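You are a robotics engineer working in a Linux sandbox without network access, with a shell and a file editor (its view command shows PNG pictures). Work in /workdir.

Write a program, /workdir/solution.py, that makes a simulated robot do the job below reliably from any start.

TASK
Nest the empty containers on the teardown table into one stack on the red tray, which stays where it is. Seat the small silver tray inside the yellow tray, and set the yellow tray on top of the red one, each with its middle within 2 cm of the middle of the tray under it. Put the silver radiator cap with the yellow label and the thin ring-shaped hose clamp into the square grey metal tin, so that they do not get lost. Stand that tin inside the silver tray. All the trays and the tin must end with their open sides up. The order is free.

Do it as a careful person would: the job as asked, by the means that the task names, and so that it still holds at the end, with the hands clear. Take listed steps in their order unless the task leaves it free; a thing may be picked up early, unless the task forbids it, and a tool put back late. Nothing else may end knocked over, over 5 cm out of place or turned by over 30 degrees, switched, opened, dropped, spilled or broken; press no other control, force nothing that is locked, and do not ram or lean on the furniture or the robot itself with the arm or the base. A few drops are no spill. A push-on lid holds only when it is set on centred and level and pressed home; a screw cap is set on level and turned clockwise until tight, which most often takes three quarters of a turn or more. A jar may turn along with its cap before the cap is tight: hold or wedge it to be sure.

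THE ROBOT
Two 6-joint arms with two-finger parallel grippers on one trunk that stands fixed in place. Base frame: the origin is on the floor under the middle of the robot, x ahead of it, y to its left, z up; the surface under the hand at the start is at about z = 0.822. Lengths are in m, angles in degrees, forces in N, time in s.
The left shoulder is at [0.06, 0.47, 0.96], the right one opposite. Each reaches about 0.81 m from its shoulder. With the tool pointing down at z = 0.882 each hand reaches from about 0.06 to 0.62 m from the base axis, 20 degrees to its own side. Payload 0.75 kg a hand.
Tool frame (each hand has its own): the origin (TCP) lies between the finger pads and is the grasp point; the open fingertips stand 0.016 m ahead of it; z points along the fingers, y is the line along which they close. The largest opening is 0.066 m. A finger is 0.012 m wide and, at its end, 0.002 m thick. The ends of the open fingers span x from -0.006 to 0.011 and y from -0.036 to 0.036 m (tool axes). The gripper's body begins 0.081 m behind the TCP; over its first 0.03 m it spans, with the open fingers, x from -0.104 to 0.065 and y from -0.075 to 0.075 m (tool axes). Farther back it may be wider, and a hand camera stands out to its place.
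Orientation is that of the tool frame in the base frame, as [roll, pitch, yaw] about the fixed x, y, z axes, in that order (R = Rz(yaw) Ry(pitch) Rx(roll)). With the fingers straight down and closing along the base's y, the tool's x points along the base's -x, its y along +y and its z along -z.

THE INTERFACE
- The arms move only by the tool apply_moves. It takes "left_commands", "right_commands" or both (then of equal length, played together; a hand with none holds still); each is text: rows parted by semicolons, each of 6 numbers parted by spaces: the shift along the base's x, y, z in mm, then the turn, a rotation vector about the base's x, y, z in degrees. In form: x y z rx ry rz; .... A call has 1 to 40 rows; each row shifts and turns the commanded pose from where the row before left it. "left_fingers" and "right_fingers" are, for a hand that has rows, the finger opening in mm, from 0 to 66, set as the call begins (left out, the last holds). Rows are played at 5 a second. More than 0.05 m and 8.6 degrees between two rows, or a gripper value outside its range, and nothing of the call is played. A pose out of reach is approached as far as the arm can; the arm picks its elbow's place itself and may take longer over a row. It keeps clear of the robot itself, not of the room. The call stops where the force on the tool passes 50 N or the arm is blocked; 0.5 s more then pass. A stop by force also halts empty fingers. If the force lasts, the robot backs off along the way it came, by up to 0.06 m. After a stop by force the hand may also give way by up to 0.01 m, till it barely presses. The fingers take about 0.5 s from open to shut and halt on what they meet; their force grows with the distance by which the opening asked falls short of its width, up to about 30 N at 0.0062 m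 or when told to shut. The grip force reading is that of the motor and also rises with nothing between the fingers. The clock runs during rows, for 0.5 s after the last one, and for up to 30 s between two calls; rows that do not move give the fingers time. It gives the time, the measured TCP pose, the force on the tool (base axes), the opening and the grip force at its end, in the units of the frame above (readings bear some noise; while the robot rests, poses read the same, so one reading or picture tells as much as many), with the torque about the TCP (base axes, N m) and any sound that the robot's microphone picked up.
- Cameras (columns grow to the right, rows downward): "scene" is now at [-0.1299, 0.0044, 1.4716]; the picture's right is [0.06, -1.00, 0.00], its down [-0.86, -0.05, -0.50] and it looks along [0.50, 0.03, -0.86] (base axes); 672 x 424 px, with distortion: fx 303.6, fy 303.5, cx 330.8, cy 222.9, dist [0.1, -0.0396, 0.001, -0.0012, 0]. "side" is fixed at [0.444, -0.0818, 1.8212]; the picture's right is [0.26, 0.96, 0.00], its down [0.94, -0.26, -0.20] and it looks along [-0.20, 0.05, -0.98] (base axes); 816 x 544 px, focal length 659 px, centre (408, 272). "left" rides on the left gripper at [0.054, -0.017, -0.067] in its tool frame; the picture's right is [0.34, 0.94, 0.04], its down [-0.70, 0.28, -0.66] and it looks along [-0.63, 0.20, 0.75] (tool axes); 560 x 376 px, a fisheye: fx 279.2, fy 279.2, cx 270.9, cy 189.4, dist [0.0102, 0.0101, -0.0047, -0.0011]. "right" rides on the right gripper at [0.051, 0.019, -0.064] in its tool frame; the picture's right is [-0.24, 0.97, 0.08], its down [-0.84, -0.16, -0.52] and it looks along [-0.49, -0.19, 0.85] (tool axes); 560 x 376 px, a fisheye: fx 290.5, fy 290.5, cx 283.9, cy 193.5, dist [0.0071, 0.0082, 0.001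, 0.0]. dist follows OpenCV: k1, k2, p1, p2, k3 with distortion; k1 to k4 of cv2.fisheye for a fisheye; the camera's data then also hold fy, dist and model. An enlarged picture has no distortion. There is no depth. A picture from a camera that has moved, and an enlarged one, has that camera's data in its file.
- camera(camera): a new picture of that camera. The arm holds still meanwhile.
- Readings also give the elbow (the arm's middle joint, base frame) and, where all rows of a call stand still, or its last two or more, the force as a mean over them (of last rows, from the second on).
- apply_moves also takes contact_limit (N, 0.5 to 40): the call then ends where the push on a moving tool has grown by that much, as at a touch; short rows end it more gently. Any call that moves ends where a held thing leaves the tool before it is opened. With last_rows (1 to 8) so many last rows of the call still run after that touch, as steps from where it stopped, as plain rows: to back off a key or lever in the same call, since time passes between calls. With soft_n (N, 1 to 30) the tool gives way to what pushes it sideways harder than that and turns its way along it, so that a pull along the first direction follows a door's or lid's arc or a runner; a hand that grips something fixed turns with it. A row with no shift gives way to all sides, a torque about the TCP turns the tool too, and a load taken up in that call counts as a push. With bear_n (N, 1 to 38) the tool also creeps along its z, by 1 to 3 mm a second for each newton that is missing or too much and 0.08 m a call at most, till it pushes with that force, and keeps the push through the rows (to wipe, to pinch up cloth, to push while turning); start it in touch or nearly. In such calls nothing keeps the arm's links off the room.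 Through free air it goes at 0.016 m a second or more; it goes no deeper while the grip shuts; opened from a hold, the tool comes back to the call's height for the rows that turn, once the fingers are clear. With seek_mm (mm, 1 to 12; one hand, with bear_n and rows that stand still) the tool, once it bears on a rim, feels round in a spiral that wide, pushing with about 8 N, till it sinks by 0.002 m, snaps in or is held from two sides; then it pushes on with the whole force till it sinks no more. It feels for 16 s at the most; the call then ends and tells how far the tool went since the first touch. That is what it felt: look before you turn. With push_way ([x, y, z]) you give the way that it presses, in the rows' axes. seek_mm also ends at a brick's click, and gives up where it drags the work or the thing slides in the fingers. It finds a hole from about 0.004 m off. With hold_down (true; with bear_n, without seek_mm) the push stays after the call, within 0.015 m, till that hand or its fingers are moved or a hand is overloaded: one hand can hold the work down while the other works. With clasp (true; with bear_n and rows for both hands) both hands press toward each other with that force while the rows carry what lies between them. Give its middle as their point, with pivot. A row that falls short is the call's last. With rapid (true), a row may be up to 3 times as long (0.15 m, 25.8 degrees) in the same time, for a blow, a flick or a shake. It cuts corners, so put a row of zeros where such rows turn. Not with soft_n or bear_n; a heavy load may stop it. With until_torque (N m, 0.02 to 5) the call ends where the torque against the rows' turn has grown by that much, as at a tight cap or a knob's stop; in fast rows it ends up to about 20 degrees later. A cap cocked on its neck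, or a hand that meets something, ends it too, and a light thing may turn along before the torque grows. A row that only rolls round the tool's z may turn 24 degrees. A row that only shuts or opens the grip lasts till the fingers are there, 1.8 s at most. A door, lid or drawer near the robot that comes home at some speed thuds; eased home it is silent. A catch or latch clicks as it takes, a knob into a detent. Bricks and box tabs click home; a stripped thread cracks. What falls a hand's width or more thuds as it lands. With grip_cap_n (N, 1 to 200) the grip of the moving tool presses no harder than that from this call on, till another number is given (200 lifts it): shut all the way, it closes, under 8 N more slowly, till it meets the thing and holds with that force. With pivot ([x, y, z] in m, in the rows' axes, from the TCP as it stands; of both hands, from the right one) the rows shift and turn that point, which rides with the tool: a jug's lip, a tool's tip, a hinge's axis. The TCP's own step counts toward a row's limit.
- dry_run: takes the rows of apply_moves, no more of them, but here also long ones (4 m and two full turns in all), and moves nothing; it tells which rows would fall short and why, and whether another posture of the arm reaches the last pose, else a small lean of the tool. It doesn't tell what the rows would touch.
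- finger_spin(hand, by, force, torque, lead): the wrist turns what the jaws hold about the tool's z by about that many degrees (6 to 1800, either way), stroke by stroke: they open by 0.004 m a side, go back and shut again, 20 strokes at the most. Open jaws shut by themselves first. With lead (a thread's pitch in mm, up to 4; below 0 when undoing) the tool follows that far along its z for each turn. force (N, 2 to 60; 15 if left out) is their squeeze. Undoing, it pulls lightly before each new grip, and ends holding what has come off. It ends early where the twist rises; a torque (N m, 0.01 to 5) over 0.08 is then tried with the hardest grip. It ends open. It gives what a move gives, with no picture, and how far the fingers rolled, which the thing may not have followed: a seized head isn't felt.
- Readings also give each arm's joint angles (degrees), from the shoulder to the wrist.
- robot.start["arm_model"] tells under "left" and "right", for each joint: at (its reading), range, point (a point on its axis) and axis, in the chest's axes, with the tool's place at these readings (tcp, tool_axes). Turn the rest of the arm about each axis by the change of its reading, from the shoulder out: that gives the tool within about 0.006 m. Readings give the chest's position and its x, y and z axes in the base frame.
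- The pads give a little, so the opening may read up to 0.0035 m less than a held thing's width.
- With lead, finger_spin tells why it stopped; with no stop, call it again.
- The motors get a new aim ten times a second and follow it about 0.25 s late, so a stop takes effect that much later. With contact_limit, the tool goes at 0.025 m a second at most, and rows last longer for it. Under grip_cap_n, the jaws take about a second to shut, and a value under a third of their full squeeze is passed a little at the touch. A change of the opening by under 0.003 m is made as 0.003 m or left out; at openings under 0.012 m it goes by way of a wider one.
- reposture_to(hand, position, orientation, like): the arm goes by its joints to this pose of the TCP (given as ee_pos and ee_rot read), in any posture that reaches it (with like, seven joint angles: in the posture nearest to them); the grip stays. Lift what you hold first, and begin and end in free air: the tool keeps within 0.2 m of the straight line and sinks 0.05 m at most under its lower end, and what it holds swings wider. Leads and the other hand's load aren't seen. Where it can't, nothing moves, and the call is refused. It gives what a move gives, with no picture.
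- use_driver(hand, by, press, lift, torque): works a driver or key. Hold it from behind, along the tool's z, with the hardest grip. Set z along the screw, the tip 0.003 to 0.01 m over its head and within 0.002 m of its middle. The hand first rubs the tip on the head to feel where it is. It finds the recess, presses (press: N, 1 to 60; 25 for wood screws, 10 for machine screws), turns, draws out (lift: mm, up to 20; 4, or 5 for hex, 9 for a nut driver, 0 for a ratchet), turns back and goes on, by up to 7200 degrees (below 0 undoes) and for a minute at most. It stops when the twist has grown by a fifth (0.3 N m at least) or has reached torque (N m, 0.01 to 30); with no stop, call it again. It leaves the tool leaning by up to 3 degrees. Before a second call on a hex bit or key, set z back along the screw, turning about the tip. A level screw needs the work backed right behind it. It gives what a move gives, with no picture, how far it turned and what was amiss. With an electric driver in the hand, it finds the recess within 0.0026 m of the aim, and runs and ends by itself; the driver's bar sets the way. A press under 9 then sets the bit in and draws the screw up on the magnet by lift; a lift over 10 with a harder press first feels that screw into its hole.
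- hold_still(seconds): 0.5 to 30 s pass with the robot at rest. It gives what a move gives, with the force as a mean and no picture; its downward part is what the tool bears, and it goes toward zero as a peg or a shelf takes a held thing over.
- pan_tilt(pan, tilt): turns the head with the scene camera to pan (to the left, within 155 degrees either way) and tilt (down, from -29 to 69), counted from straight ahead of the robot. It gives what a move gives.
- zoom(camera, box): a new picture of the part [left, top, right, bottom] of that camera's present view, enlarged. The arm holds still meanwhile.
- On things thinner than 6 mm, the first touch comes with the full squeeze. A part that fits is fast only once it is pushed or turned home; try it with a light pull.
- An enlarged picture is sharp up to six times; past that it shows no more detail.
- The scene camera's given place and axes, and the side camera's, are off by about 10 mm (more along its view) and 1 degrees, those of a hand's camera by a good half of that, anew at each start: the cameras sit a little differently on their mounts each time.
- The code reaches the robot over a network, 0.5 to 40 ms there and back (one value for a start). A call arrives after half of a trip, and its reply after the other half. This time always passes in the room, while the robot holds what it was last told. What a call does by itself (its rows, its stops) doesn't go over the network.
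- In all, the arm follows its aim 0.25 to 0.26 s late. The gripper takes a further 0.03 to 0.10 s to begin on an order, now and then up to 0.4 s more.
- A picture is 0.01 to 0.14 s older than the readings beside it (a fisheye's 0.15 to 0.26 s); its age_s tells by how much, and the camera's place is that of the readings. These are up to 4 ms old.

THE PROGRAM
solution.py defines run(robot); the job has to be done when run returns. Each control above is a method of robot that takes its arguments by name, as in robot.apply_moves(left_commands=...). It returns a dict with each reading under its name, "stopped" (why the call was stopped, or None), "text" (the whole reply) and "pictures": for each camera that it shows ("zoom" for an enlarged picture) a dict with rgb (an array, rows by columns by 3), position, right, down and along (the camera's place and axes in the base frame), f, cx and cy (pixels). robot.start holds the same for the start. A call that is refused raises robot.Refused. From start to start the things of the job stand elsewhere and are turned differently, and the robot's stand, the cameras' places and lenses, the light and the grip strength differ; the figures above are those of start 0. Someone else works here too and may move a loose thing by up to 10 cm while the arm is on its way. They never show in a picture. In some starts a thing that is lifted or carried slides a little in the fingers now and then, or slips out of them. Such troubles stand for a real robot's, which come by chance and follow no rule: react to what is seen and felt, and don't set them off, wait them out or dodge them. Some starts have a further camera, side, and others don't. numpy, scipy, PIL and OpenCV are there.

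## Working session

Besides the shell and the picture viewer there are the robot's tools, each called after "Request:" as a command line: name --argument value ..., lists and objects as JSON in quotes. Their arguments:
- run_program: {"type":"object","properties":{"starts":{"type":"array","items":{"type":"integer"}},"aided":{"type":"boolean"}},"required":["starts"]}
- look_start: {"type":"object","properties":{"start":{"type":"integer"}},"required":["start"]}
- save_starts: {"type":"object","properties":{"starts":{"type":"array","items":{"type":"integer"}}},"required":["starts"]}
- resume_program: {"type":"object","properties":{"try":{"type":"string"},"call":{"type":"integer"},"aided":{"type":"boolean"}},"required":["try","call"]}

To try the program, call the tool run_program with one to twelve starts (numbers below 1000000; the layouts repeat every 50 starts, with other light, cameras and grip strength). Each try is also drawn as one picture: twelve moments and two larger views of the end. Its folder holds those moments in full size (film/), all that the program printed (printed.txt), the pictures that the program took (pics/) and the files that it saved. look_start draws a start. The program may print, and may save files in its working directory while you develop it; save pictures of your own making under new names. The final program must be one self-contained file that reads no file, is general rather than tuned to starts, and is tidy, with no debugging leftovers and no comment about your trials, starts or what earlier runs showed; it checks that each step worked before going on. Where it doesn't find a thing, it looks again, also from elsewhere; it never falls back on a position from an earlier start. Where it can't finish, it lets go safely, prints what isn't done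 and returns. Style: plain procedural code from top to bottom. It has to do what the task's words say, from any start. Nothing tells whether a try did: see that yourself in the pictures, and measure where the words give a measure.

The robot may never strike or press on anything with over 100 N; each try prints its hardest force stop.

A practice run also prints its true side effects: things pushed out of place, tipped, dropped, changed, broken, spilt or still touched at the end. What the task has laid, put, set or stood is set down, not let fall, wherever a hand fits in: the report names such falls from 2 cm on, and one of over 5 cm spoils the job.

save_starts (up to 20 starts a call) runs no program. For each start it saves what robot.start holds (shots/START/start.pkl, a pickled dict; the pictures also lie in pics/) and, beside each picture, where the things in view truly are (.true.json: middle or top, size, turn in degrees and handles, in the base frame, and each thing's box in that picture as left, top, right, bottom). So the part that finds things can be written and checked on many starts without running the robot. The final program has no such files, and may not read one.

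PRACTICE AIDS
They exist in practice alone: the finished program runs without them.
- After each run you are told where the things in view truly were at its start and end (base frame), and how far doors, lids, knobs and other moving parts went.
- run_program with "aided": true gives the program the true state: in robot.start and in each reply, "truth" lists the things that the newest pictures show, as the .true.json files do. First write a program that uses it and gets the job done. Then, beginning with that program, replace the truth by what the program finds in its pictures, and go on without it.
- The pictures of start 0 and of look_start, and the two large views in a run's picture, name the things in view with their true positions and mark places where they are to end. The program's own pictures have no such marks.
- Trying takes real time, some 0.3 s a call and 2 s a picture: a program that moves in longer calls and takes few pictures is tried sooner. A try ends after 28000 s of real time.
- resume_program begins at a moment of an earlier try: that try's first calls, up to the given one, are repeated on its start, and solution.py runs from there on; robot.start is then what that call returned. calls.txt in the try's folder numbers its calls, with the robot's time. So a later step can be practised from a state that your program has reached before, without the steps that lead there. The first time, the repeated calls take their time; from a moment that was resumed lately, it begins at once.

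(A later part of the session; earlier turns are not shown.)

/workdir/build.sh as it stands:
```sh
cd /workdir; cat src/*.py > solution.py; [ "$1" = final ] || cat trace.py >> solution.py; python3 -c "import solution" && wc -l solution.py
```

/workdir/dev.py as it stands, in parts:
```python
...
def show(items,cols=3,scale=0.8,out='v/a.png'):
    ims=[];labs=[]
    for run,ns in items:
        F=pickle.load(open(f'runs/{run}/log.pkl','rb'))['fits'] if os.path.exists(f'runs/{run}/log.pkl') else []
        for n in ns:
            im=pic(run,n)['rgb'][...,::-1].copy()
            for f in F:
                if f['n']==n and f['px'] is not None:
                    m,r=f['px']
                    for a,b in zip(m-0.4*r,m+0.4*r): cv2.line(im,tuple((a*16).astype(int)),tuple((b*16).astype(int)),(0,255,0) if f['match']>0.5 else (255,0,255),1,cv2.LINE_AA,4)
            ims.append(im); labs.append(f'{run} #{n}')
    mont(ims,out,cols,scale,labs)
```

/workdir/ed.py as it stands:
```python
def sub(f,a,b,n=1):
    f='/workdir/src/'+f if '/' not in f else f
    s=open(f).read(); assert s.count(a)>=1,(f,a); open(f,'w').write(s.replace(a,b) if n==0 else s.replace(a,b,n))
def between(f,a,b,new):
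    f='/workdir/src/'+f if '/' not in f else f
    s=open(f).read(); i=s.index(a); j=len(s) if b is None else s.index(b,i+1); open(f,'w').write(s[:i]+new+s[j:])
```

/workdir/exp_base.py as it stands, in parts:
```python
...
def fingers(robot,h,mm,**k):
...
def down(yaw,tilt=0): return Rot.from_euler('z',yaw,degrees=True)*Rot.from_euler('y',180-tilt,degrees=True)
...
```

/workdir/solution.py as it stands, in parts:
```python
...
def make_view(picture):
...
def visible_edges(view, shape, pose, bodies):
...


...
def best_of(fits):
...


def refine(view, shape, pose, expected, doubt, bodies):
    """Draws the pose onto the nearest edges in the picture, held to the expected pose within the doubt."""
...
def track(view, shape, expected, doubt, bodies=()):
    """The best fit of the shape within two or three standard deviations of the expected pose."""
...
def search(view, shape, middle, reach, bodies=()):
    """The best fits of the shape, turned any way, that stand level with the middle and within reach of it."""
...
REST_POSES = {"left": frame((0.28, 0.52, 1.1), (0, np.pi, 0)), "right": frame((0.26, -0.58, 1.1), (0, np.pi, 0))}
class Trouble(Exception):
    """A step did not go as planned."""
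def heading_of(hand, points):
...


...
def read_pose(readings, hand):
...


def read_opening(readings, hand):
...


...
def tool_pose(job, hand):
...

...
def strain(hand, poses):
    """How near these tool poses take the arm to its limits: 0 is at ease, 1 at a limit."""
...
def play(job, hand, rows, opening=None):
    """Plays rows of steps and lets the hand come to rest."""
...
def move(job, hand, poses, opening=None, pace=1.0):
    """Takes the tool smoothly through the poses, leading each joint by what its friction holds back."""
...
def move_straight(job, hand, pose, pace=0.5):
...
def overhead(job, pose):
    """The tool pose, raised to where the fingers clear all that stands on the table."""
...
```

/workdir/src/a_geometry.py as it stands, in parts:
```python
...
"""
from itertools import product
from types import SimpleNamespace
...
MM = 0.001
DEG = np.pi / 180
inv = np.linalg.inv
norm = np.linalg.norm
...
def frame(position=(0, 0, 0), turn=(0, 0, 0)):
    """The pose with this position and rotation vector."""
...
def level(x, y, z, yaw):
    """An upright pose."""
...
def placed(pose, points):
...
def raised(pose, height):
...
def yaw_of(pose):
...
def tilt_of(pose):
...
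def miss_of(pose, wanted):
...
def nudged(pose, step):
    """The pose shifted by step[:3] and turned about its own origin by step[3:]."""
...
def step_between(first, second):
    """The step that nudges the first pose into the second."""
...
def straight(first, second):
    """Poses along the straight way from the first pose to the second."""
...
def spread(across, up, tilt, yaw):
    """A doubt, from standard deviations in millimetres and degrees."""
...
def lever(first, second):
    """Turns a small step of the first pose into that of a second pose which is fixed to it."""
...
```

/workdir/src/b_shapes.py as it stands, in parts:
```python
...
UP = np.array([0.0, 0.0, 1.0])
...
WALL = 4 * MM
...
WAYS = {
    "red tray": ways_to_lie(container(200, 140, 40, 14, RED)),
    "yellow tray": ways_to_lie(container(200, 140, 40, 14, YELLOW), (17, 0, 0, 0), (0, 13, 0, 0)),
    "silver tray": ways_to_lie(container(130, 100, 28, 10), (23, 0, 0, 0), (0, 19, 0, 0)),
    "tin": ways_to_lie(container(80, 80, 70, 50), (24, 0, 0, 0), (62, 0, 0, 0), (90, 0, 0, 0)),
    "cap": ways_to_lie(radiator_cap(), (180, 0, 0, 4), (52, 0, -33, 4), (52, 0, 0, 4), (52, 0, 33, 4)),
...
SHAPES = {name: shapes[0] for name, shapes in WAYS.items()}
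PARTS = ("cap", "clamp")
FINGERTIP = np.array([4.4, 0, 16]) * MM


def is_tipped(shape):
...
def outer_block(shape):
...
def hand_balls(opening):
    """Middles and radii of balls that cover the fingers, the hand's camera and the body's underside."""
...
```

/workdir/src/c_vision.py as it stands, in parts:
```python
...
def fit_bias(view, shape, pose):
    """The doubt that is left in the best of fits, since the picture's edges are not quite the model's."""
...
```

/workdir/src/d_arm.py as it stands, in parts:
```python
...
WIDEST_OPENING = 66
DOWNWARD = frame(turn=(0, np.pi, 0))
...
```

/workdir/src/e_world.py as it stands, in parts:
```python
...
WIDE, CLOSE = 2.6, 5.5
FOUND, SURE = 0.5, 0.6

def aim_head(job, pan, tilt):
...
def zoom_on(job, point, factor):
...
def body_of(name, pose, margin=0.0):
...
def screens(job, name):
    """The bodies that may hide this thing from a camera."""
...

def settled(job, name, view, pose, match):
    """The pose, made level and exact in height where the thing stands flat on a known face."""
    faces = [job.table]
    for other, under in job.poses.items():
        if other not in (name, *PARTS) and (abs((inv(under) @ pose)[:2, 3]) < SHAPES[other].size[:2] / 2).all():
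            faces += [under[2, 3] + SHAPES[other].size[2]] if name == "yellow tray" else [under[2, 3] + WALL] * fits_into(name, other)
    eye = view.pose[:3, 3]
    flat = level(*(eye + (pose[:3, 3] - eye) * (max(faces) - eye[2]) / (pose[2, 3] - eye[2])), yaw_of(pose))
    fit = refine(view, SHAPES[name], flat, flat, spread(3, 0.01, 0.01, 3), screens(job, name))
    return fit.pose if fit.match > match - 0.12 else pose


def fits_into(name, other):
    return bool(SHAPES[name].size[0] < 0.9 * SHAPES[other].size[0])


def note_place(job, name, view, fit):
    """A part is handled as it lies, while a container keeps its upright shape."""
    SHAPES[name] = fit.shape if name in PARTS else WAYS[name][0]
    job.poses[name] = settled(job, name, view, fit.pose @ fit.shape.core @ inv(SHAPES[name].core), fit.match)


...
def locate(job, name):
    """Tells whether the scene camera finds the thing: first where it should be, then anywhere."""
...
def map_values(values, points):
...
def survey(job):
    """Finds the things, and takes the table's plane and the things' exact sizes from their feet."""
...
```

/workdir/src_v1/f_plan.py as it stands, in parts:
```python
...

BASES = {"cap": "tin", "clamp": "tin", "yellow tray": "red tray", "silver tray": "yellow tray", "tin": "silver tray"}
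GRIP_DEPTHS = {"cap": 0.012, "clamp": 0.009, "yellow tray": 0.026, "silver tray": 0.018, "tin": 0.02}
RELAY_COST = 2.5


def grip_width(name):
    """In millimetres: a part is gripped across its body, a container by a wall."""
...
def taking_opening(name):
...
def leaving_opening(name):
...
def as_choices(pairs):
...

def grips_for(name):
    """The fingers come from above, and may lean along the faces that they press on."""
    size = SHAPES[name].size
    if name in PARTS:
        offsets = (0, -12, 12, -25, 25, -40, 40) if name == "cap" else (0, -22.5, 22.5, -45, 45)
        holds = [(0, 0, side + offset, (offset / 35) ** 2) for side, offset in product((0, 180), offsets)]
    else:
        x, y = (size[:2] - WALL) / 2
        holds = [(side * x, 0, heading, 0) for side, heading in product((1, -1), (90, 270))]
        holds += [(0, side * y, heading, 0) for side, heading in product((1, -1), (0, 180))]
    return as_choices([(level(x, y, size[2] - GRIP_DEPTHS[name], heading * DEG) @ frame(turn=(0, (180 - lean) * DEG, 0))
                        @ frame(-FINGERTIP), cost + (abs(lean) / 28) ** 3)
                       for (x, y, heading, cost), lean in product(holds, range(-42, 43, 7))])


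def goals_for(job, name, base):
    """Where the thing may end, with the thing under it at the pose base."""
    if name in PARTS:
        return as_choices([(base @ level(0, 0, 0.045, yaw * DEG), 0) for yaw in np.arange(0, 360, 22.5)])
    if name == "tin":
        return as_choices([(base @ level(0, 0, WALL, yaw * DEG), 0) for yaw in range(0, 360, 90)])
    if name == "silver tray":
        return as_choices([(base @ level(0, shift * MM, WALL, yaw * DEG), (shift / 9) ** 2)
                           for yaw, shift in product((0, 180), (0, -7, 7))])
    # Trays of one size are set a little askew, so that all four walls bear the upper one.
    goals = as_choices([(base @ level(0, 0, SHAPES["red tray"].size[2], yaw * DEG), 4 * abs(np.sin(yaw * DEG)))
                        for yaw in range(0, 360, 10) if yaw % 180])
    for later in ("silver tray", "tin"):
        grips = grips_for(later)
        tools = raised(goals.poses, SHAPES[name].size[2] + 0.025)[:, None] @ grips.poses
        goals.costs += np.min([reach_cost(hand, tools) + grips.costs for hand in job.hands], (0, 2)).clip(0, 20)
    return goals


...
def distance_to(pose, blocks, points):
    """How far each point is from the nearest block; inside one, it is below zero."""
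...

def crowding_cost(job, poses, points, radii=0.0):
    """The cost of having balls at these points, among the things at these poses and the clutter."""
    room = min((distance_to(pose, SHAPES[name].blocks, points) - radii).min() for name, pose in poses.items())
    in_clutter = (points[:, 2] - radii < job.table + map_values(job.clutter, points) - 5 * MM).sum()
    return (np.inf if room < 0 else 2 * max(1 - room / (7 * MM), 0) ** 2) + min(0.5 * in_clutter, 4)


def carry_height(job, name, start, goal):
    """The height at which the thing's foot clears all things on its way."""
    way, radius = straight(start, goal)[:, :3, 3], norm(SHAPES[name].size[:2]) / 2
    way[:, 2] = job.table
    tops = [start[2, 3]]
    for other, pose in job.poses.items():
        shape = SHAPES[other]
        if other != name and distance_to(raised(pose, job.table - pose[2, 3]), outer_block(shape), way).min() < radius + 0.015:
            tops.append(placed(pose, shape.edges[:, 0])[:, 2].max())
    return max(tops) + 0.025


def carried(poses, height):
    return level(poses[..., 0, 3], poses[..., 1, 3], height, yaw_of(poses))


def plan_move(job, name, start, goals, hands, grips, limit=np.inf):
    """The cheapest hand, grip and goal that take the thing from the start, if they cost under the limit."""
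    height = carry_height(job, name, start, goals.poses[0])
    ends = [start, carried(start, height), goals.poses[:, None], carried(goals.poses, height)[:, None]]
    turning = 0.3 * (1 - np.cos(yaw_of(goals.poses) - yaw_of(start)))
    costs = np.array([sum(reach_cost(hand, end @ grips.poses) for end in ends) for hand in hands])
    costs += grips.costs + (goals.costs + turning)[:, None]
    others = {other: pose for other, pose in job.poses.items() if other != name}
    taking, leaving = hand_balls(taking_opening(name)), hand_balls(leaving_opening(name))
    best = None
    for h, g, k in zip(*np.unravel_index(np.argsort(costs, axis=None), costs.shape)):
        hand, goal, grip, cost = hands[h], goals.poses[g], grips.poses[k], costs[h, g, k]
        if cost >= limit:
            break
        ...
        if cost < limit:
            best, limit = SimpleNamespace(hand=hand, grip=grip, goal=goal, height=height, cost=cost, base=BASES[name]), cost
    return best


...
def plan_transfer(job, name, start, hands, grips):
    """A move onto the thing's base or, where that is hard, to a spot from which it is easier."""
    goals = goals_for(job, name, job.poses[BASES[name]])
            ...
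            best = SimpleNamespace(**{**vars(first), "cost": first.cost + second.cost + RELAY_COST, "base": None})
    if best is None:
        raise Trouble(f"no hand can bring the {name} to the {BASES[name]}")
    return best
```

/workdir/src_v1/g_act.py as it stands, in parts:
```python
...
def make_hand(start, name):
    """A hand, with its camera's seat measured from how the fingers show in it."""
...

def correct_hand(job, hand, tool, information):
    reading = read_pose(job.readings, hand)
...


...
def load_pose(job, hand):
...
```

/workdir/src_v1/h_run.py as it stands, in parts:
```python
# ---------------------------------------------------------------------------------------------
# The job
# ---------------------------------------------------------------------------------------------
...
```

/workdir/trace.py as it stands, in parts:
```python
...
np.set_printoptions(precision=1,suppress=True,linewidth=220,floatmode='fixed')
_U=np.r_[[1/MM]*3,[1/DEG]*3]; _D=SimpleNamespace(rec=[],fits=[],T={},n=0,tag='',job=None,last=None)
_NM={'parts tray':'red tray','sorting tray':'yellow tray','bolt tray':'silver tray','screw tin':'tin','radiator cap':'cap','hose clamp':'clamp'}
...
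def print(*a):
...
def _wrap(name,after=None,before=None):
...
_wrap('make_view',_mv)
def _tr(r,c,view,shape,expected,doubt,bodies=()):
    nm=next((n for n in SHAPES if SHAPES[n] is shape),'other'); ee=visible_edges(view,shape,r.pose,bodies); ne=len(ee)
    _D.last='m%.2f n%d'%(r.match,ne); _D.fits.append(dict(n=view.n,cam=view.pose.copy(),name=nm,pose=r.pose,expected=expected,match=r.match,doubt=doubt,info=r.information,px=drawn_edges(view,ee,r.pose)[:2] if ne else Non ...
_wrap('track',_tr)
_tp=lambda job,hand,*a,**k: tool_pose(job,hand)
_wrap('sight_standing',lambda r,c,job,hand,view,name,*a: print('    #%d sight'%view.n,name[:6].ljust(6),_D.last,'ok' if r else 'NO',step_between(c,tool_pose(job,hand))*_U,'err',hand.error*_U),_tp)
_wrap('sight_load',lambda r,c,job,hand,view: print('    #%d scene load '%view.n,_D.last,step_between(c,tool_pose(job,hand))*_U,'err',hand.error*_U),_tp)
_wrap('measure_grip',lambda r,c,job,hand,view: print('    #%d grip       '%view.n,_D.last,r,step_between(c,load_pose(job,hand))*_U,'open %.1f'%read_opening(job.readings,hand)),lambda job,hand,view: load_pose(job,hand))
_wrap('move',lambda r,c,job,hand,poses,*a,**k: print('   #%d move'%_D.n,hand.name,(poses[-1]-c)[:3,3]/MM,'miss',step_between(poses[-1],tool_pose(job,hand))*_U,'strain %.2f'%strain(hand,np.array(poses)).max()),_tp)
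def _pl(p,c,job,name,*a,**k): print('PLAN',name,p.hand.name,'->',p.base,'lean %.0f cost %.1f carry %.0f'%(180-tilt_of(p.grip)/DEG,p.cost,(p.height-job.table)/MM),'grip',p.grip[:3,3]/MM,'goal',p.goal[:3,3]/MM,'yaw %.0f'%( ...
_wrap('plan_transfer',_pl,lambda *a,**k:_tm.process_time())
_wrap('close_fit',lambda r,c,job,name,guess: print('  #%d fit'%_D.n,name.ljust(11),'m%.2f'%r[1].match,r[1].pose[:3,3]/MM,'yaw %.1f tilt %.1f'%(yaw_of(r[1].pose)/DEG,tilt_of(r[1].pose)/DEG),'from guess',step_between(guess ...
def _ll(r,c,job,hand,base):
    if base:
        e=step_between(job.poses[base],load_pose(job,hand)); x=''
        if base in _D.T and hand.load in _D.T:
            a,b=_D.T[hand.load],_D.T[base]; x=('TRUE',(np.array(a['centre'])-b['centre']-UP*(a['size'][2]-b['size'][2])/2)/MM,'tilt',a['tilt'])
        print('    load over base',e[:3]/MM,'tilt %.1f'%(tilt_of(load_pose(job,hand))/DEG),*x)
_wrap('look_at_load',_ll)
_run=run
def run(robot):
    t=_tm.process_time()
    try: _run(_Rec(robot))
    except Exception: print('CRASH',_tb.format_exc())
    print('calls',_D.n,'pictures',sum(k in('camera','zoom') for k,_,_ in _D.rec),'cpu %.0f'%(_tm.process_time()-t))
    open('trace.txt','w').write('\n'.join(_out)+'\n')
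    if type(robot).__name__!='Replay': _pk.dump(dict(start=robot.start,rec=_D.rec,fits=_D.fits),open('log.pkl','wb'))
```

```bash
cd /workdir && python3 - <<'EOF'
import sys; sys.path.insert(0,'/workdir')
from ed import *
between('e_world.py','def settled','def note_place','''def settled(job, name, view, pose, match):
    """The pose, made level and exact in height where the thing stands flat on a known face."""
    faces = [job.table]
    for other, under in job.poses.items():
        size = SHAPES[other].size
        if (abs((inv(under) @ pose)[:2, 3]) < size[:2] / 2).all():
            if SHAPES[name].size[0] < 0.9 * size[0]:
                faces.append(under[2, 3] + WALL)
            elif other == BASES.get(name):
                faces.append(under[2, 3] + size[2])
    nearest = min(faces, key=lambda height: abs(height - pose[2, 3]))
    face, eye = max(height for height in faces if height < nearest + 1.5 * WALL), view.pose[:3, 3]
    flat = level(*(eye + (pose[:3, 3] - eye) * (face - eye[2]) / (pose[2, 3] - eye[2])), yaw_of(pose))
    fit = refine(view, SHAPES[name], flat, flat, spread(3, 0.01, 0.01, 3), screens(job, name))
    return fit.pose if fit.match > match - 0.12 and tilt_of(pose) < 10 * DEG else pose


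''')
sub('f_plan.py','''BASES = {"cap": "tin", "clamp": "tin", "yellow tray": "red tray", "silver tray": "yellow tray", "tin": "silver tray"}
GRIP_DEPTHS = {"cap": 0.012, "clamp": 0.009, "yellow tray": 0.026, "silver tray": 0.018, "tin": 0.02}
RELAY_COST = 2.5''','''RELAY_COST = 2.5
CLEARANCE = 0.032''')
sub('b_shapes.py','''PARTS = ("cap", "clamp")
''','''PARTS = ("cap", "clamp")
BASES = {"cap": "tin", "clamp": "tin", "yellow tray": "red tray", "silver tray": "yellow tray", "tin": "silver tray"}
''')
between('f_plan.py','def grips_for','def goals_for','''def grips_for(name):
    """The fingers come from above, and may lean along the faces that they press on."""
    shape = SHAPES[name]
    if name in PARTS:
        skews = (0,) if is_tipped(shape) else (0, -12, 12, -25, 25, -40, 40) if name == "cap" else (0, -22, 22, -45, 45)
        holds = [(0, 0, side + skew, (skew / 35) ** 2) for side, skew in product((0, 180), skews)]
    else:
        x, y = (shape.size[:2] - WALL) / 2
        holds = [(side * x, 0, heading, 0) for side, heading in product((1, -1), (90, 270))]
        holds += [(0, side * y, heading, 0) for side, heading in product((1, -1), (0, 180))]
    return as_choices([(level(x, y, shape.tips, heading * DEG) @ frame(turn=(0, (180 - lean) * DEG, 0)) @ frame(-FINGERTIP),
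                        cost + (abs(lean) / 28) ** 3) for (x, y, heading, cost), lean in product(holds, range(-49, 50, 7))])


''')
between('f_plan.py','def crowding_cost','def carried','''def crowding_cost(job, poses, points, radii=0.0):
    """The cost of having balls at these points, among the things at these poses and the clutter."""
    room = min((distance_to(*body_of(name, pose)[:2], points) - radii).min() for name, pose in poses.items())
    heights = points[:, 2] - radii - job.table
    if min(room, heights.min() + 3 * MM) < 0:
        return np.inf
    return 2 * max(1 - room / (7 * MM), 0) ** 2 + min(0.5 * (heights < map_values(job.clutter, points) - 5 * MM).sum(), 4)


def carry_height(job, name, start, goal):
    """The height at which the thing's foot clears all things on its way."""
    way, radius = straight(start, goal)[:, :3, 3], norm(SHAPES[name].size[:2]) / 2
    tops = [start[2, 3] + 0.02 * np.sin(tilt_of(start))]
    for other, pose in job.poses.items():
        shape, way[:, 2] = SHAPES[other], pose[2, 3]
        if other != name and distance_to(pose, outer_block(shape), way).min() < radius + 0.015:
            tops.append(placed(pose, shape.edges[:, 0])[:, 2].max())
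    return max(tops) + CLEARANCE


''')
sub('f_plan.py','''    ends = [start, carried(start, height), goals.poses[:, None], carried(goals.poses, height)[:, None]]''',
'''    ends = [start, carried(start, height), goals.poses[:, None], carried(goals.poses, height)[:, None]]''')
sub('f_plan.py','''            best, limit = SimpleNamespace(hand=hand, grip=grip, goal=goal, height=height, cost=cost, base=BASES[name]), cost''',
'''            best = SimpleNamespace(name=name, hand=hand, grip=grip, goal=goal, height=height, base=BASES[name], cost=cost)
            limit = cost''')
sub('f_plan.py','''    if best is None:
        raise Trouble(f"no hand can bring the {name} to the {BASES[name]}")
''','')
sub('f_plan.py','''to a spot from which it is easier."""''','''to a spot from which it is easier; else None."""''')

between('g_act.py','def correct_hand',None,'''def sight(job, hand, view, name, least_match):
    """Corrects the hand by a standing thing in its own view, or by its load in the scene camera's."""
    tool, held = tool_pose(job, hand), name == hand.load
    pose = load_pose(job, hand) if held else job.poses[name]
    if not held:
        view.pose = tool @ hand.camera
    there = lever(tool, pose)
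    doubt = there @ hand.doubt @ there.T + fit_bias(view, SHAPES[name], pose) + spread(1, 1, 0.4, 0.4)
    fit = track(view, SHAPES[name], pose, doubt, screens(job, name))
    if fit.match > least_match:
        gain, reading = hand.doubt @ there.T @ inv(doubt), read_pose(job.readings, hand)
        tool = nudged(tool, gain @ step_between(pose, fit.pose) * (1 if held else -1))
        hand.error, hand.error_heading = step_between(reading, tool), heading_of(hand, reading[:3, 3])
        hand.doubt = hand.doubt - gain @ (doubt - inv(inv(doubt) + fit.information)) @ gain.T
    return fit


def sight_containers(job, hand, view, besides=None):
    """Corrects the hand by the containers that stand well in its view; of a coloured one a little will do."""
    for name, pose in job.poses.items():
        view.pose, shape = tool_pose(job, hand) @ hand.camera, SHAPES[name]
        shown = len(visible_edges(view, shape, pose, screens(job, name)))
        if name not in (besides, *PARTS) and shown > (45 if shape.metal else 12):
            sight(job, hand, view, name, SURE)
    view.pose = tool_pose(job, hand) @ hand.camera


def look(job, hand, besides=None):
    view = make_view(job.robot.camera(camera=hand.name)["pictures"][hand.name])
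    sight_containers(job, hand, view, besides)
    return view


def measure_grip(job, hand, view):
    """Measures how the load sits in the fingers."""
    tool, pose = tool_pose(job, hand), load_pose(job, hand)
    there = lever(tool, pose)
    fit = best_of([track(view, SHAPES[hand.load], pose, there @ doubt @ there.T, screens(job, hand.load))
                   for doubt in (spread(1.5, 1.5, 1.5, 1.5), spread(3, 4, 5, 5))])
    if fit.match > LIKELY:
        hand.grip = inv(fit.pose) @ tool


def is_holding(job, hand):
    return bool(hand.load) and 0.3 < read_opening(job.readings, hand) / grip_width(hand.load) < 2


def check_load(job, hand):
    if not is_holding(job, hand):
        raise Trouble(f"the {hand.load} is not between the fingers")


def look_at_load(job, hand, base=None):
    """Measures the grip and the hand anew, and makes sure that the base has stayed in its place."""
    check_load(job, hand)
    view = look(job, hand, base)
    measure_grip(job, hand, view)
    fits = []
    if hand.load not in PARTS:
        scene = zoom_on(job, load_pose(job, hand)[:3, 3], 0.85 * CLOSE)
        fit = sight(job, hand, scene, hand.load, FOUND)
        if fit.shape and fit.match <= FOUND:
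            hand.doubt = hand.doubt + spread(8, 8, 2, 2)
            sight(job, hand, scene, hand.load, FOUND)
        if base:
            fits.append(track(scene, SHAPES[base], job.poses[base], spread(1, 1, 0.3, 0.5), screens(job, base)))
    if base:
        fits.append(sight(job, hand, view, base, LIKELY if hand.load in PARTS else FOUND))
    if any(fit.shape for fit in fits) and best_of(fits).match <= LIKELY:
        raise Trouble(f"the {base} is not where it was")


# ---------------------------------------------------------------------------------------------
# Moving a thing
# ---------------------------------------------------------------------------------------------

def take(job, plan):
    """Comes down on the thing in stages, with a look at each, and grips it."""
    hand, name, wanted = plan.hand, plan.name, job.poses[plan.name] @ plan.grip
    way_in, depth = job.poses[name][:3, 2], SHAPES[name].size[2] - SHAPES[name].tips
    stages = [frame((depth + 0.008) * way_in + height * UP) @ wanted for height in (0.032, 0)]
    move(job, hand, [overhead(job, stages[0])], taking_opening(name))
    for stage in (*stages, wanted, wanted, wanted):
        fit = sight(job, hand, look(job, hand, name), name, LIKELY)
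        if fit.match <= LIKELY and (fit.shape or stage is not wanted):
            raise Trouble(f"the {name} is not where it was")
        if miss_of(tool_pose(job, hand), wanted) < 3 * MM:
            break
        move_straight(job, hand, stage)
        if miss_of(tool_pose(job, hand), wanted) > 7 * MM and stage is wanted:
            raise Trouble(f"the fingers do not get round the {name}")
    hand.load, hand.grip = name, inv(job.poses.pop(name)) @ tool_pose(job, hand)
    play(job, hand, [], 0)
    check_load(job, hand)


def lift(job, hand, height):
    check_load(job, hand)
    move_straight(job, hand, raised(tool_pose(job, hand), height - load_pose(job, hand)[2, 3]))
    check_load(job, hand)
    measure_grip(job, hand, look(job, hand))


def carry(job, hand, goal, height):
    move(job, hand, straight(carried(load_pose(job, hand), height), carried(goal, height)) @ hand.grip, pace=0.7)


def touch_down(job, hand, aim):
    """Lowers the load from the height that it was last sent to till it stays behind, then eases off."""
    while load_pose(job, hand)[2, 3] < aim + 6 * MM and aim > job.table - 0.03:
        play(job, hand, [[0, 0, -2 * MM, 0, 0, 0]] * 2)
        aim -= 4 * MM
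    play(job, hand, [[0, 0, (load_pose(job, hand)[2, 3] - aim) / 3, 0, 0, 0]] * 3)


def deepest_goal(job, hand, goal):
    """The pose near the goal at which the fingers bring their part deepest into the tin."""
    tin, balls = job.poses["tin"], hand_balls(leaving_opening(hand.load))
    points = np.r_[placed(hand.grip, balls[balls[:, 2] > -0.035, :3]), SHAPES[hand.load].edges[:, 0]]
    shifts = np.arange(-8, 9, 1.6) * MM
    trials = nudged(goal, [[x, y, 0, 0, 0, yaw * DEG] for x, y, yaw in product(shifts, shifts, (-8, 0, 8))])
    floor = tin[2, 3] + WALL + sum(SHAPES[name].size[2] for name in job.in_tin)
    goal = raised(goal, 0.005)
    for height in np.arange(goal[2, 3], floor, -2 * MM):
        trials[:, 2, 3] = height
        room = distance_to(tin, SHAPES["tin"].blocks[1:], placed(trials, points).reshape(-1, 3)).reshape(len(trials), -1).min(1)
        if room.max() < 0.5 * MM:
            break
        goal = trials[room.argmax()].copy()
    return goal


def bring(job, plan):
    """Carries the load over its goal, lines it up just above the rim and lowers it."""
    hand, goal, name = plan.hand, plan.goal, plan.name
    rim = job.poses[plan.base][2, 3] + SHAPES[plan.base].size[2] if plan.base else goal[2, 3]
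    carry(job, hand, goal, plan.height)
    look_at_load(job, hand, plan.base)
    for _ in range(3):
        move_straight(job, hand, carried(goal, rim + 0.012) @ hand.grip)
        look_at_load(job, hand, plan.base)
        if miss_of(load_pose(job, hand), carried(goal, rim + 0.012)) < 4 * MM:
            break
    if plan.base == "tin":
        goal = deepest_goal(job, hand, goal)
    move(job, hand, straight(carried(goal, rim + 0.004), goal) @ hand.grip, pace=0.25)
    if plan.base != "tin":
        touch_down(job, hand, goal[2, 3])
    look_at_load(job, hand, plan.base)
    pose = load_pose(job, hand)
    aside, above = norm((pose - goal)[:2, 3]), (pose - goal)[2, 3]
    if plan.base == "tin":
        in_place = aside < 0.015 and pose[2, 3] < rim - 0.012
    else:
        in_place = aside < 0.01 and above < 0.014 and (name in PARTS or tilt_of(pose) < 6 * DEG)
    if not in_place:
        raise Trouble(f"the {name} does not go down to its place")


def deliver(job, plan, start):
    """Brings the load to its goal; after a trouble it lifts it again, finds the base anew and plans anew."""
    hand, name, base = plan.hand, plan.name, BASES[plan.name]
    lift(job, hand, plan.height)
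    for _ in range(3):
        try:
            bring(job, plan)
            return plan
        except Trouble as trouble:
            print(trouble)
        height = plan.height
        lift(job, hand, height)
        if not locate(job, base):
            break
        plan = plan_transfer(job, name, carried(load_pose(job, hand), height - CLEARANCE), [hand], as_choices([(hand.grip, 0)]))
        if not plan:
            break
    carry(job, hand, start, height)
    raise Trouble(f"the {name} is put back")


def let_go(job, hand):
    """Opens the fingers a little and draws the hand straight up."""
    if hand.load:
        opening = max(leaving_opening(hand.load), read_opening(job.readings, hand) + 4)
        job.poses[hand.load], hand.load = load_pose(job, hand), None
        play(job, hand, [], opening)
    for _ in range(3):
        tool = tool_pose(job, hand)
        if miss_of(tool, overhead(job, tool)) > 0.015:
            with suppress(Trouble):
                move_straight(job, hand, overhead(job, tool))


def rest(job, hand):
    move(job, hand, [REST_POSES[hand.name]])


def lies_in_tin(job, hand, name):
    view, floor = look(job, hand), job.poses["tin"][:3, 3] + WALL * UP
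    fits = [fit for shape, rise in product(WAYS[name], (0, 0.02))
            for fit in search(view, shape, floor + rise * UP, 0.025, screens(job, name))]
    return best_of(fits).match > LIKELY


def transfer(job, plan):
    """Moves a thing onto its base, or a stage toward it. Whatever happens, the hand ends empty and at rest."""
    hand, name, start = plan.hand, plan.name, job.poses[plan.name]
    try:
        take(job, plan)
        plan = deliver(job, plan, start)
        let_go(job, hand)
        if plan.base == "tin":
            job.in_tin[name] = lies_in_tin(job, hand, name)
            del job.poses[name]
        job.setbacks = 0
    except Trouble as trouble:
        print(trouble)
        job.setbacks += 1
        job.failed_grips[name].append(plan.grip)
        if name == "tin":
            job.in_tin = dict.fromkeys(job.in_tin, False)
        if is_holding(job, hand):
            with suppress(Trouble):
                move_straight(job, hand, raised(tool_pose(job, hand), -8 * MM))
                touch_down(job, hand, load_pose(job, hand)[2, 3])
        let_go(job, hand)
    rest(job, hand)
''')
sub('e_world.py','FOUND, SURE = 0.5, 0.6','LIKELY, FOUND, SURE = 0.4, 0.5, 0.6')
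sub('a_geometry.py','from itertools import product','from contextlib import suppress\nfrom itertools import product')

between('h_run.py','# The job',None,'''# The job. job.in_tin holds the parts that were let go in the tin, and whether that was checked.
# ---------------------------------------------------------------------------------------------

def search_from_hands(job, name):
    """Tells whether a hand's camera finds the thing from above, nearest to its last place first."""
    spots = [np.array([0.42, y, job.table]) for y in (-0.1, 0.1, -0.3, 0.3, -0.5)]
    if name in job.poses:
        spots.insert(0, np.r_[job.poses.pop(name)[:2, 3], job.table])
    for spot in spots:
        hand = job.hands[int(spot[1] < 0)]
        move(job, hand, [level(*(spot + 0.19 * UP), heading_of(hand, spot)) @ DOWNWARD], WIDEST_OPENING)
        view = look(job, hand)
        fit = best_of([fit for shape in WAYS[name] for fit in search(view, shape, spot, 0.15, screens(job, name))])
        if fit.match > FOUND:
            note_place(job, name, view, fit)
        rest(job, hand)
        if name in job.poses:
            return


def look_around(job):
    """Finds all things anew, from the top of the stack down. A part in doubt must not lie outside the tin."""
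    for name in reversed(SHAPES):
        if name not in job.in_tin:
            if name not in job.lost and not locate(job, name):
                search_from_hands(job, name)
        elif not job.in_tin[name]:
            job.in_tin[name] = True
            if locate(job, name):
                del job.in_tin[name]
    for name in PARTS:
        if name in job.poses and "tin" in job.poses:
            middle = placed(job.poses[name], SHAPES[name].size[None] * UP / 2)
            if distance_to(job.poses["tin"], outer_block(SHAPES["tin"]), middle)[0] < 0:
                job.in_tin[name] = True
                del job.poses[name]
    job.lost = [name for name in SHAPES if name not in (*job.poses, *job.in_tin)]


def is_done(job, name):
    if name in PARTS or name in job.lost or BASES[name] in job.lost:
        return name in job.in_tin
    seat = inv(job.poses[BASES[name]]) @ job.poses[name]
    height = SHAPES["red tray"].size[2] if name == "yellow tray" else WALL
    return (norm(seat[:2, 3]) < (0.03 if name == "tin" else 0.017) and abs(seat[2, 3] - height) < 8 * MM
            and tilt_of(seat) < 4 * DEG)


def next_plan(job):
    """A plan for the first thing that is still to be moved and can be, shunning grips that have failed."""
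    pending = [name for name in BASES if not is_done(job, name)]
    for name in pending:
        base = BASES[name]
        if name in job.lost or base in job.lost or len(job.failed_grips[name]) > 5:
            continue
        if tilt_of(job.poses[base]) > 10 * DEG or (base in pending and name not in PARTS):
            continue
        grips = grips_for(name)
        for failed in job.failed_grips[name]:
            grips.costs += np.exp(-np.square((grips.poses - failed) * [1, 1, 1, 20]).sum((1, 2)))
        plan = plan_transfer(job, name, job.poses[name], job.hands, grips)
        if plan:
            return plan
    return None


def get_ready(job):
    """Clears the view, surveys the table and takes the hands' first errors from their pictures of the start."""
    for hand in job.hands:
        rest(job, hand)
    aim_head(job, 0, 50)
    survey(job)
    resting, job.readings = job.readings, job.robot.start
    for hand in job.hands:
        sight_containers(job, hand, make_view(job.readings["pictures"][hand.name]))
    job.readings = resting
    if len(job.poses) < len(SHAPES):
        look_around(job)


def run(robot):
    job = SimpleNamespace(robot=robot, readings=dict(robot.start), table=0.822, levelling=np.eye(4), poses={}, in_tin={},
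                          lost=[], setbacks=0, failed_grips={name: [] for name in BASES},
                          hands=[make_hand(robot.start, name) for name in ("left", "right")])
    try:
        get_ready(job)
        for _ in range(20):
            plan = next_plan(job)
            if not plan:
                break
            transfer(job, plan)
            look_around(job)
    except (Trouble, robot.Refused) as trouble:
        print(trouble)
    job.lost = [name for name in SHAPES if name not in (*job.poses, *job.in_tin)]
    undone = [f"the {name} is not in its place at the {BASES[name]}" for name in BASES if not is_done(job, name)]
    print("Not done: " + "; ".join(undone) if undone else "Done.")
''')

between('/workdir/trace.py',"_tp=lambda","_run=run",'''_tp=lambda job,hand,*a,**k: tool_pose(job,hand)
_wrap('sight',lambda r,c,job,hand,view,name,lm: print('    #%d %s'%(view.n,'scene' if name==hand.load else 'sight'),name[:6].ljust(6),_D.last,'ok' if r.match>lm else 'NO',step_between(c,tool_pose(job,hand))*_U,'err',hand.error*_U),_tp)
_wrap('measure_grip',lambda r,c,job,hand,view: print('    #%d grip       '%view.n,_D.last,step_between(c,load_pose(job,hand))*_U,'open %.1f'%read_opening(job.readings,hand)),lambda job,hand,view: load_pose(job,hand))
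_wrap('move',lambda r,c,job,hand,poses,*a,**k: print('   #%d move'%_D.n,hand.name,(poses[-1]-c)[:3,3]/MM,'miss',step_between(poses[-1],tool_pose(job,hand))*_U,'strain %.2f'%strain(hand,np.array(poses)).max()),_tp)
_wrap('touch_down',lambda r,c,job,hand,aim: print('   #%d touch'%_D.n,'from #%d'%c[0],'moved',step_between(c[1],tool_pose(job,hand))*_U,'above aim %.1f'%((load_pose(job,hand)[2,3]-aim)/MM)),lambda job,hand,aim:(_D.n,tool_pose(job,hand)))
def _pl(p,c,job,name,*a,**k):
    if not p: print('no plan for',name); return
    print('PLAN',name,p.hand.name,'->',p.base,'lean %.0f cost %.1f carry %.0f'%(180-tilt_of(p.grip)/DEG,p.cost,(p.height-job.table)/MM),'grip',p.grip[:3,3]/MM,'goal',p.goal[:3,3]/MM,'yaw %.0f'%(yaw_of(p.goal)/DEG),'%.0fs'%(_tm.process_time()-c))
_wrap('plan_transfer',_pl,lambda *a,**k:_tm.process_time())
def _way(name,sh): return next((i for i,s in enumerate(WAYS[name]) if s is sh),-1)
def _cf(r,c,job,name,shape,guess):
    v,f=r
    if f.shape: _tr(f,None,v,f.shape,guess,None,screens(job,name),'close')
    print('  #%d fit'%_D.n,name.ljust(11),'m%.2f w%d'%(f.match,_way(name,f.shape)),f.pose[:3,3]/MM,'yaw %.1f tilt %.1f'%(yaw_of(f.pose)/DEG,tilt_of(f.pose)/DEG),'from guess',step_between(guess,f.pose)*_U)
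_wrap('close_fit',_cf)
_wrap('settled',lambda r,c,job,name,view,pose,match: print('    unsettled',name) if r is pose else None)
def _bo(r,c,fits): _D.best=r
_wrap('best_of',_bo)
def _lk(r,c,job,hand,*a): _D.views[r.n]=dict(cam=r.pose.copy(),poses=dict(job.poses),table=job.table,tool=tool_pose(job,hand),opening=read_opening(job.readings,hand)); _D.view=r
_wrap('look',_lk)
def _zo(r,c,job,*a): _D.views[r.n]=dict(cam=r.pose.copy(),poses=dict(job.poses),table=job.table)
_wrap('zoom_on',_zo)
def _lt(r,c,job,hand,name):
    f=_D.best; print('    #%d in tin'%_D.n,name,'m%.2f w%d'%(f.match,_way(name,f.shape)),r)
    if f.shape: _tr(f,None,_D.view,f.shape,f.pose,None,screens(job,name),'close')
_wrap('lies_in_tin',_lt)
def _ll(r,c,job,hand,base=None):
    if base:
        e=step_between(job.poses[base],load_pose(job,hand)); x=''
        if base in _D.T and hand.load in _D.T:
            a,b=_D.T[hand.load],_D.T[base]; x=('TRUE',(np.array(a['centre'])-b['centre']-UP*(a['size'][2]-b['size'][2])/2)/MM,'tilt',a['tilt'])
        print('    load',hand.load[:3],'over base',e[:3]/MM,'tilt %.1f'%(tilt_of(load_pose(job,hand))/DEG),*x)
_wrap('look_at_load',_ll)
''')
t='/workdir/trace.py'
sub(t,"def _tr(r,c,view,shape,expected,doubt,bodies=()):\n    nm=next((n for n in SHAPES if SHAPES[n] is shape),'other')","def _tr(r,c,view,shape,expected,doubt,bodies=(),kind='track'):\n    nm=next((n for n in SHAPES if any(s is shape for s in WAYS[n])),'other')")
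sub(t,"_D.fits.append(dict(n=view.n,","_D.fits.append(dict(kind=kind,n=view.n,")
sub(t,"rec=[],fits=[]","rec=[],views={},fits=[]")
sub(t,"fits=_D.fits)","fits=_D.fits,views=_D.views)")
sub('/workdir/dev.py',"if f['n']==n and f['px'] is not None:","if f['n']==n and f['px'] is not None and (f['kind']=='close' or not any(g['n']==n and g['kind']=='close' for g in F)):")
EOF
sh build.sh; python3 -m pyflakes solution.py 2>/dev/null | head; sed -i 's/            except Trouble as e: out.append(n\[:3\]+. FAIL.); break/            except Trouble as e: pass\n            if not p: out.append(n[:3]+" FAIL"); break/' t10.py; python3 t10.py 0 6
```

```text
1346 solution.py
0 cap r l14 c0.4 h45(0s) | cla r l7 c0.9 h45(0s) | yel l l14 c0.3 tw10(0s) | sil l l28 c2.2 s0(0s) | tin r l21 c0.4 (0s)
1 cap r l0 c0.1 h45(0s) | cla r l0 c0.6 h45(0s) | yel l l35 c2.4 tw-10(0s) | sil r l0 c0.0 s0(0s) | tin r l7 c0.1 (0s)
2 cap r l0 c0.1 h45(0s) | cla r l7 c0.6 h45(0s) | yel l l42 c5.2 tw20(0s) | sil l l0 c5.4 RELAY(7s) | sil r l28 c2.8 s-0(3s) | tin r l7 c0.1 (0s)
3 cap r l0 c0.1 h45(0s) | cla r l0 c0.6 h45(0s) | yel l l28 c1.7 tw10(0s) | sil l l35 c4.2 s0(6s) | tin r l7 c0.1 (0s)
4 cap r l0 c0.1 h45(0s) | cla r l0 c0.6 h45(0s) | yel l l7 c3.5 RELAY(5s) | yel r l21 c1.0 tw-10(0s) | sil r l0 c0.2 s0(0s) | tin r l0 c0.1 (0s)
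5 cap r l14 c0.4 h45(0s) | cla r l7 c1.0 h45(0s) | yel l l14 c0.2 tw10(0s) | sil l l21 c1.8 s-0(0s) | tin r l21 c0.6 (0s)
```

```bash
cd /workdir && python3 - <<'EOF'
import sys; sys.path.insert(0,'/workdir')
from ed import *
between('g_act.py','def touch_down','def deepest_goal','''def touch_down(job, hand, aim):
    """Lowers the load from the height that it was last sent to till it stays behind, then eases off."""
    heights = [np.inf, load_pose(job, hand)[2, 3]]
    while heights[-1] - aim < (5 if heights[-2] - heights[-1] < 2 * MM else 15) * MM and aim > job.table - 0.03:
        play(job, hand, [[0, 0, -2 * MM, 0, 0, 0]] * 2)
        aim -= 4 * MM
        heights.append(load_pose(job, hand)[2, 3])
    play(job, hand, [[0, 0, (heights[-1] - aim) / 3, 0, 0, 0]] * 3)


''')
EOF
sh build.sh
```

```text
1348 solution.py
```

Request:
run_program --starts '[0,2,4,9,14,15]' --aided true

```text
start 0: the program ran to its end; ended at 466 s after 184 calls; force stops 0; side effects: none; picture: runs/009_start0/film.png
truly, at the start (base frame, m): bolt tray middle [0.349, 0.233, 0.836], turned -84.0 degrees; sorting tray middle [0.493, 0.188, 0.842], turned -87.0 degrees; parts tray middle [0.473, -0.041, 0.842], turned -87.0 degrees; radiator cap middle [0.352, -0.197, 0.835], turned -141.0 degrees; screw tin middle [0.384, -0.293, 0.857], turned -70.0 degrees; hose clamp middle [0.341, 0.006, 0.828], turned 126.0 degrees
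truly, at the end (base frame, m): bolt tray middle [0.474, -0.039, 0.88], turned -78.0 degrees; sorting tray middle [0.475, -0.042, 0.882], turned -77.0 degrees; parts tray middle [0.473, -0.041, 0.842], turned -87.0 degrees; radiator cap middle [0.471, -0.048, 0.887], turned -124.0 degrees; screw tin middle [0.473, -0.04, 0.905], turned -77.0 degrees; hose clamp middle [0.459, -0.021, 0.895], turned 169.0 degrees; camshaft middle [0.37, -0.748, 0.846], turned -87.0 degrees; wiring harness middle [0.422, -0.783, 0.86], turned -87.0 degrees; valve spring middle [0.549, 0.469, 0.848], turned -137.0 degrees; rocker arm middle [0.554, 0.569, 0.832], turned -100.0 degrees
the clamp is not where it was
Done.
calls 184 pictures 95 cpu 119

start 2: the program ran to its end; ended at 574 s after 244 calls; force stops 0; side effects: none; picture: runs/009_start2/film.png
truly, at the start (base frame, m): bolt tray middle [0.376, 0.269, 0.833], turned -99.0 degrees; sorting tray middle [0.512, 0.183, 0.839], turned -105.0 degrees; parts tray middle [0.496, -0.12, 0.839], turned 74.0 degrees; radiator cap middle [0.335, -0.243, 0.831], turned 87.0 degrees; screw tin middle [0.515, -0.297, 0.854], turned -90.0 degrees; hose clamp middle [0.348, -0.005, 0.825], turned -117.0 degrees; fitted oil filter middle [0.7, -0.263, 0.909], turned -140.0 degrees
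truly, at the end (base frame, m): bolt tray middle [0.495, -0.122, 0.877], turned -114.0 degrees; sorting tray middle [0.496, -0.12, 0.879], turned -115.0 degrees; parts tray middle [0.496, -0.12, 0.839], turned 74.0 degrees; radiator cap middle [0.493, -0.125, 0.883], turned 21.0 degrees; screw tin middle [0.494, -0.122, 0.902], turned -114.0 degrees; hose clamp middle [0.498, -0.121, 0.9], turned -163.0 degrees; camshaft middle [0.283, -0.759, 0.843], turned -95.0 degrees; wiring harness middle [0.33, -0.8, 0.857], turned -95.0 degrees; timing cover middle [0.491, -0.786, 0.864], turned -115.0 degrees; wiring harness middle [0.594, -0.536, 0.846], turned -78.0 degrees
stopped in row 5 (left hand): the held thing left the tool; the commanded pose is now the measured one
the yellow tray is not between the fingers
the fingers do not get round the yellow tray
Done.
calls 244 pictures 123 cpu 124

start 4: the program ran to its end; ended at 457 s after 202 calls; force stops 0; side effects: none; picture: runs/009_start4/film.png
truly, at the start (base frame, m): bolt tray middle [0.308, 0.043, 0.826], turned -95.0 degrees; sorting tray middle [0.449, 0.223, 0.832], turned -89.0 degrees; parts tray middle [0.436, -0.166, 0.832], turned -28.0 degrees; radiator cap middle [0.301, -0.326, 0.825], turned 7.0 degrees; screw tin middle [0.404, -0.46, 0.847], turned 5.0 degrees; hose clamp middle [0.28, -0.222, 0.818], turned -11.0 degrees; fitted oil filter middle [0.6, -0.284, 0.902], turned -109.0 degrees; oil filter housing middle [0.6, -0.284, 0.835], turned -109.0 degrees; piston tray middle [0.61, 0.138, 0.827], turned -94.0 degrees; wiring harness middle [0.571, -0.597, 0.839], turned -120.0 degrees
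truly, at the end (base frame, m): bolt tray middle [0.429, -0.167, 0.87], turned -19.0 degrees; sorting tray middle [0.437, -0.169, 0.872], turned 161.0 degrees; parts tray middle [0.436, -0.166, 0.832], turned -28.0 degrees; radiator cap middle [0.416, -0.173, 0.877], turned 18.0 degrees; screw tin middle [0.424, -0.167, 0.895], turned -20.0 degrees; hose clamp middle [0.429, -0.164, 0.893], turned -72.0 degrees; camshaft middle [0.234, -0.823, 0.836], turned -94.0 degrees; wiring harness middle [0.282, -0.863, 0.85], turned -94.0 degrees; valve spring middle [0.536, 0.371, 0.838], turned -148.0 degrees; rocker arm middle [0.576, 0.467, 0.822], turned -119.0 degrees; wiring harness middle [0.571, -0.597, 0.839], turned -120.0 degrees; valve lifter middle [0.611, 0.623, 0.825], turned 44.0 degrees; timing cover middle [0.468, -0.829, 0.857], turned -119.0 degrees; flange bolt middle [0.627, 0.5, 0.818], turned -179.0 degrees; flange bolt middle [0.632, 0.443, 0.818], turned -60.0 degrees; flange bolt middle [0.604, 0.699, 0.818], turned 113.0 degrees
Done.
calls 202 pictures 102 cpu 104

start 9: the program ran to its end; ended at 411 s after 167 calls; force stops 0; side effects: none; picture: runs/009_start9/film.png
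truly, at the start (base frame, m): bolt tray middle [0.363, 0.248, 0.833], turned -80.0 degrees; sorting tray middle [0.496, 0.298, 0.839], turned -77.0 degrees; parts tray middle [0.504, 0.015, 0.839], turned -81.0 degrees; radiator cap middle [0.394, -0.145, 0.832], turned 99.0 degrees; screw tin middle [0.48, -0.278, 0.854], turned 36.0 degrees; hose clamp middle [0.362, 0.054, 0.825], turned -46.0 degrees
truly, at the end (base frame, m): bolt tray middle [0.504, 0.018, 0.877], turned -91.0 degrees; sorting tray middle [0.505, 0.015, 0.879], turned -91.0 degrees; parts tray middle [0.504, 0.015, 0.839], turned -81.0 degrees; radiator cap middle [0.5, 0.015, 0.884], turned 44.0 degrees; screw tin middle [0.501, 0.017, 0.902], turned -1.0 degrees; hose clamp middle [0.51, 0.026, 0.9], turned -68.0 degrees; camshaft middle [0.454, -0.691, 0.843], turned -84.0 degrees; valve spring middle [0.577, 0.523, 0.845], turned -118.0 degrees; wiring harness middle [0.508, -0.722, 0.857], turned -84.0 degrees; rocker arm middle [0.548, 0.634, 0.83], turned -117.0 degrees; relay middle [0.631, 0.532, 0.838], turned 160.0 degrees; maxi fuse middle [0.621, 0.467, 0.824], turned -103.0 degrees; flange bolt middle [0.62, 0.626, 0.826], turned -50.0 degrees
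no plan for silver tray
Not done: the silver tray is not in its place at the yellow tray
calls 167 pictures 85 cpu 108

start 14: the program ran to its end; ended at 435 s after 184 calls; force stops 0; side effects: none; picture: runs/009_start14/film.png
truly, at the start (base frame, m): bolt tray middle [0.344, 0.225, 0.83], turned -85.0 degrees; sorting tray middle [0.476, 0.276, 0.836], turned -85.0 degrees; parts tray middle [0.392, 0.008, 0.836], turned 124.0 degrees; radiator cap middle [0.46, -0.21, 0.829], turned -149.0 degrees; screw tin middle [0.485, -0.316, 0.851], turned 50.0 degrees; hose clamp middle [0.343, -0.205, 0.822], turned -143.0 degrees; fitted oil filter middle [0.626, -0.137, 0.906], turned -85.0 degrees; oil filter housing middle [0.626, -0.137, 0.839], turned -85.0 degrees
truly, at the end (base frame, m): bolt tray middle [0.39, 0.01, 0.874], turned -67.0 degrees; sorting tray middle [0.394, 0.008, 0.876], turned -65.0 degrees; parts tray middle [0.392, 0.008, 0.836], turned 124.0 degrees; radiator cap middle [0.395, 0.014, 0.881], turned 156.0 degrees; screw tin middle [0.39, 0.007, 0.899], turned 23.0 degrees; hose clamp middle [0.38, 0.012, 0.897], turned 157.0 degrees; camshaft middle [0.373, -0.727, 0.84], turned -87.0 degrees; valve spring middle [0.521, 0.517, 0.842], turned 167.0 degrees; wiring harness middle [0.426, -0.761, 0.854], turned -87.0 degrees; rocker arm middle [0.551, 0.596, 0.826], turned -112.0 degrees; maxi fuse middle [0.587, 0.412, 0.82], turned -113.0 degrees; relay middle [0.615, 0.477, 0.834], turned 162.0 degrees
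the cap is not where it was
Done.
calls 184 pictures 96 cpu 111

start 15: the program ran to its end; ended at 533 s after 232 calls; force stops 0; side effects: none; picture: runs/009_start15/film.png
truly, at the start (base frame, m): bolt tray middle [0.375, 0.117, 0.825], turned -90.0 degrees; sorting tray middle [0.529, 0.275, 0.831], turned -98.0 degrees; parts tray middle [0.478, -0.155, 0.831], turned -7.0 degrees; radiator cap middle [0.319, -0.272, 0.824], turned -141.0 degrees; screw tin middle [0.428, -0.325, 0.846], turned 144.0 degrees; hose clamp middle [0.35, -0.058, 0.817], turned 126.0 degrees; fitted oil filter middle [0.697, -0.19, 0.902], turned -108.0 degrees
truly, at the end (base frame, m): bolt tray middle [0.474, -0.157, 0.869], turned -177.0 degrees; sorting tray middle [0.475, -0.154, 0.871], turned -177.0 degrees; parts tray middle [0.478, -0.155, 0.831], turned -7.0 degrees; radiator cap middle [0.47, -0.16, 0.876], turned -131.0 degrees; screw tin middle [0.473, -0.157, 0.894], turned -177.0 degrees; hose clamp middle [0.469, -0.161, 0.893], turned 139.0 degrees; camshaft middle [0.28, -0.758, 0.835], turned -95.0 degrees; wiring harness middle [0.327, -0.799, 0.849], turned -95.0 degrees; wiring harness middle [0.535, -0.577, 0.839], turned -29.0 degrees; timing cover middle [0.488, -0.786, 0.857], turned -115.0 degrees; valve spring middle [0.595, 0.441, 0.837], turned 154.0 degrees
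Done.
calls 232 pictures 115 cpu 110
```

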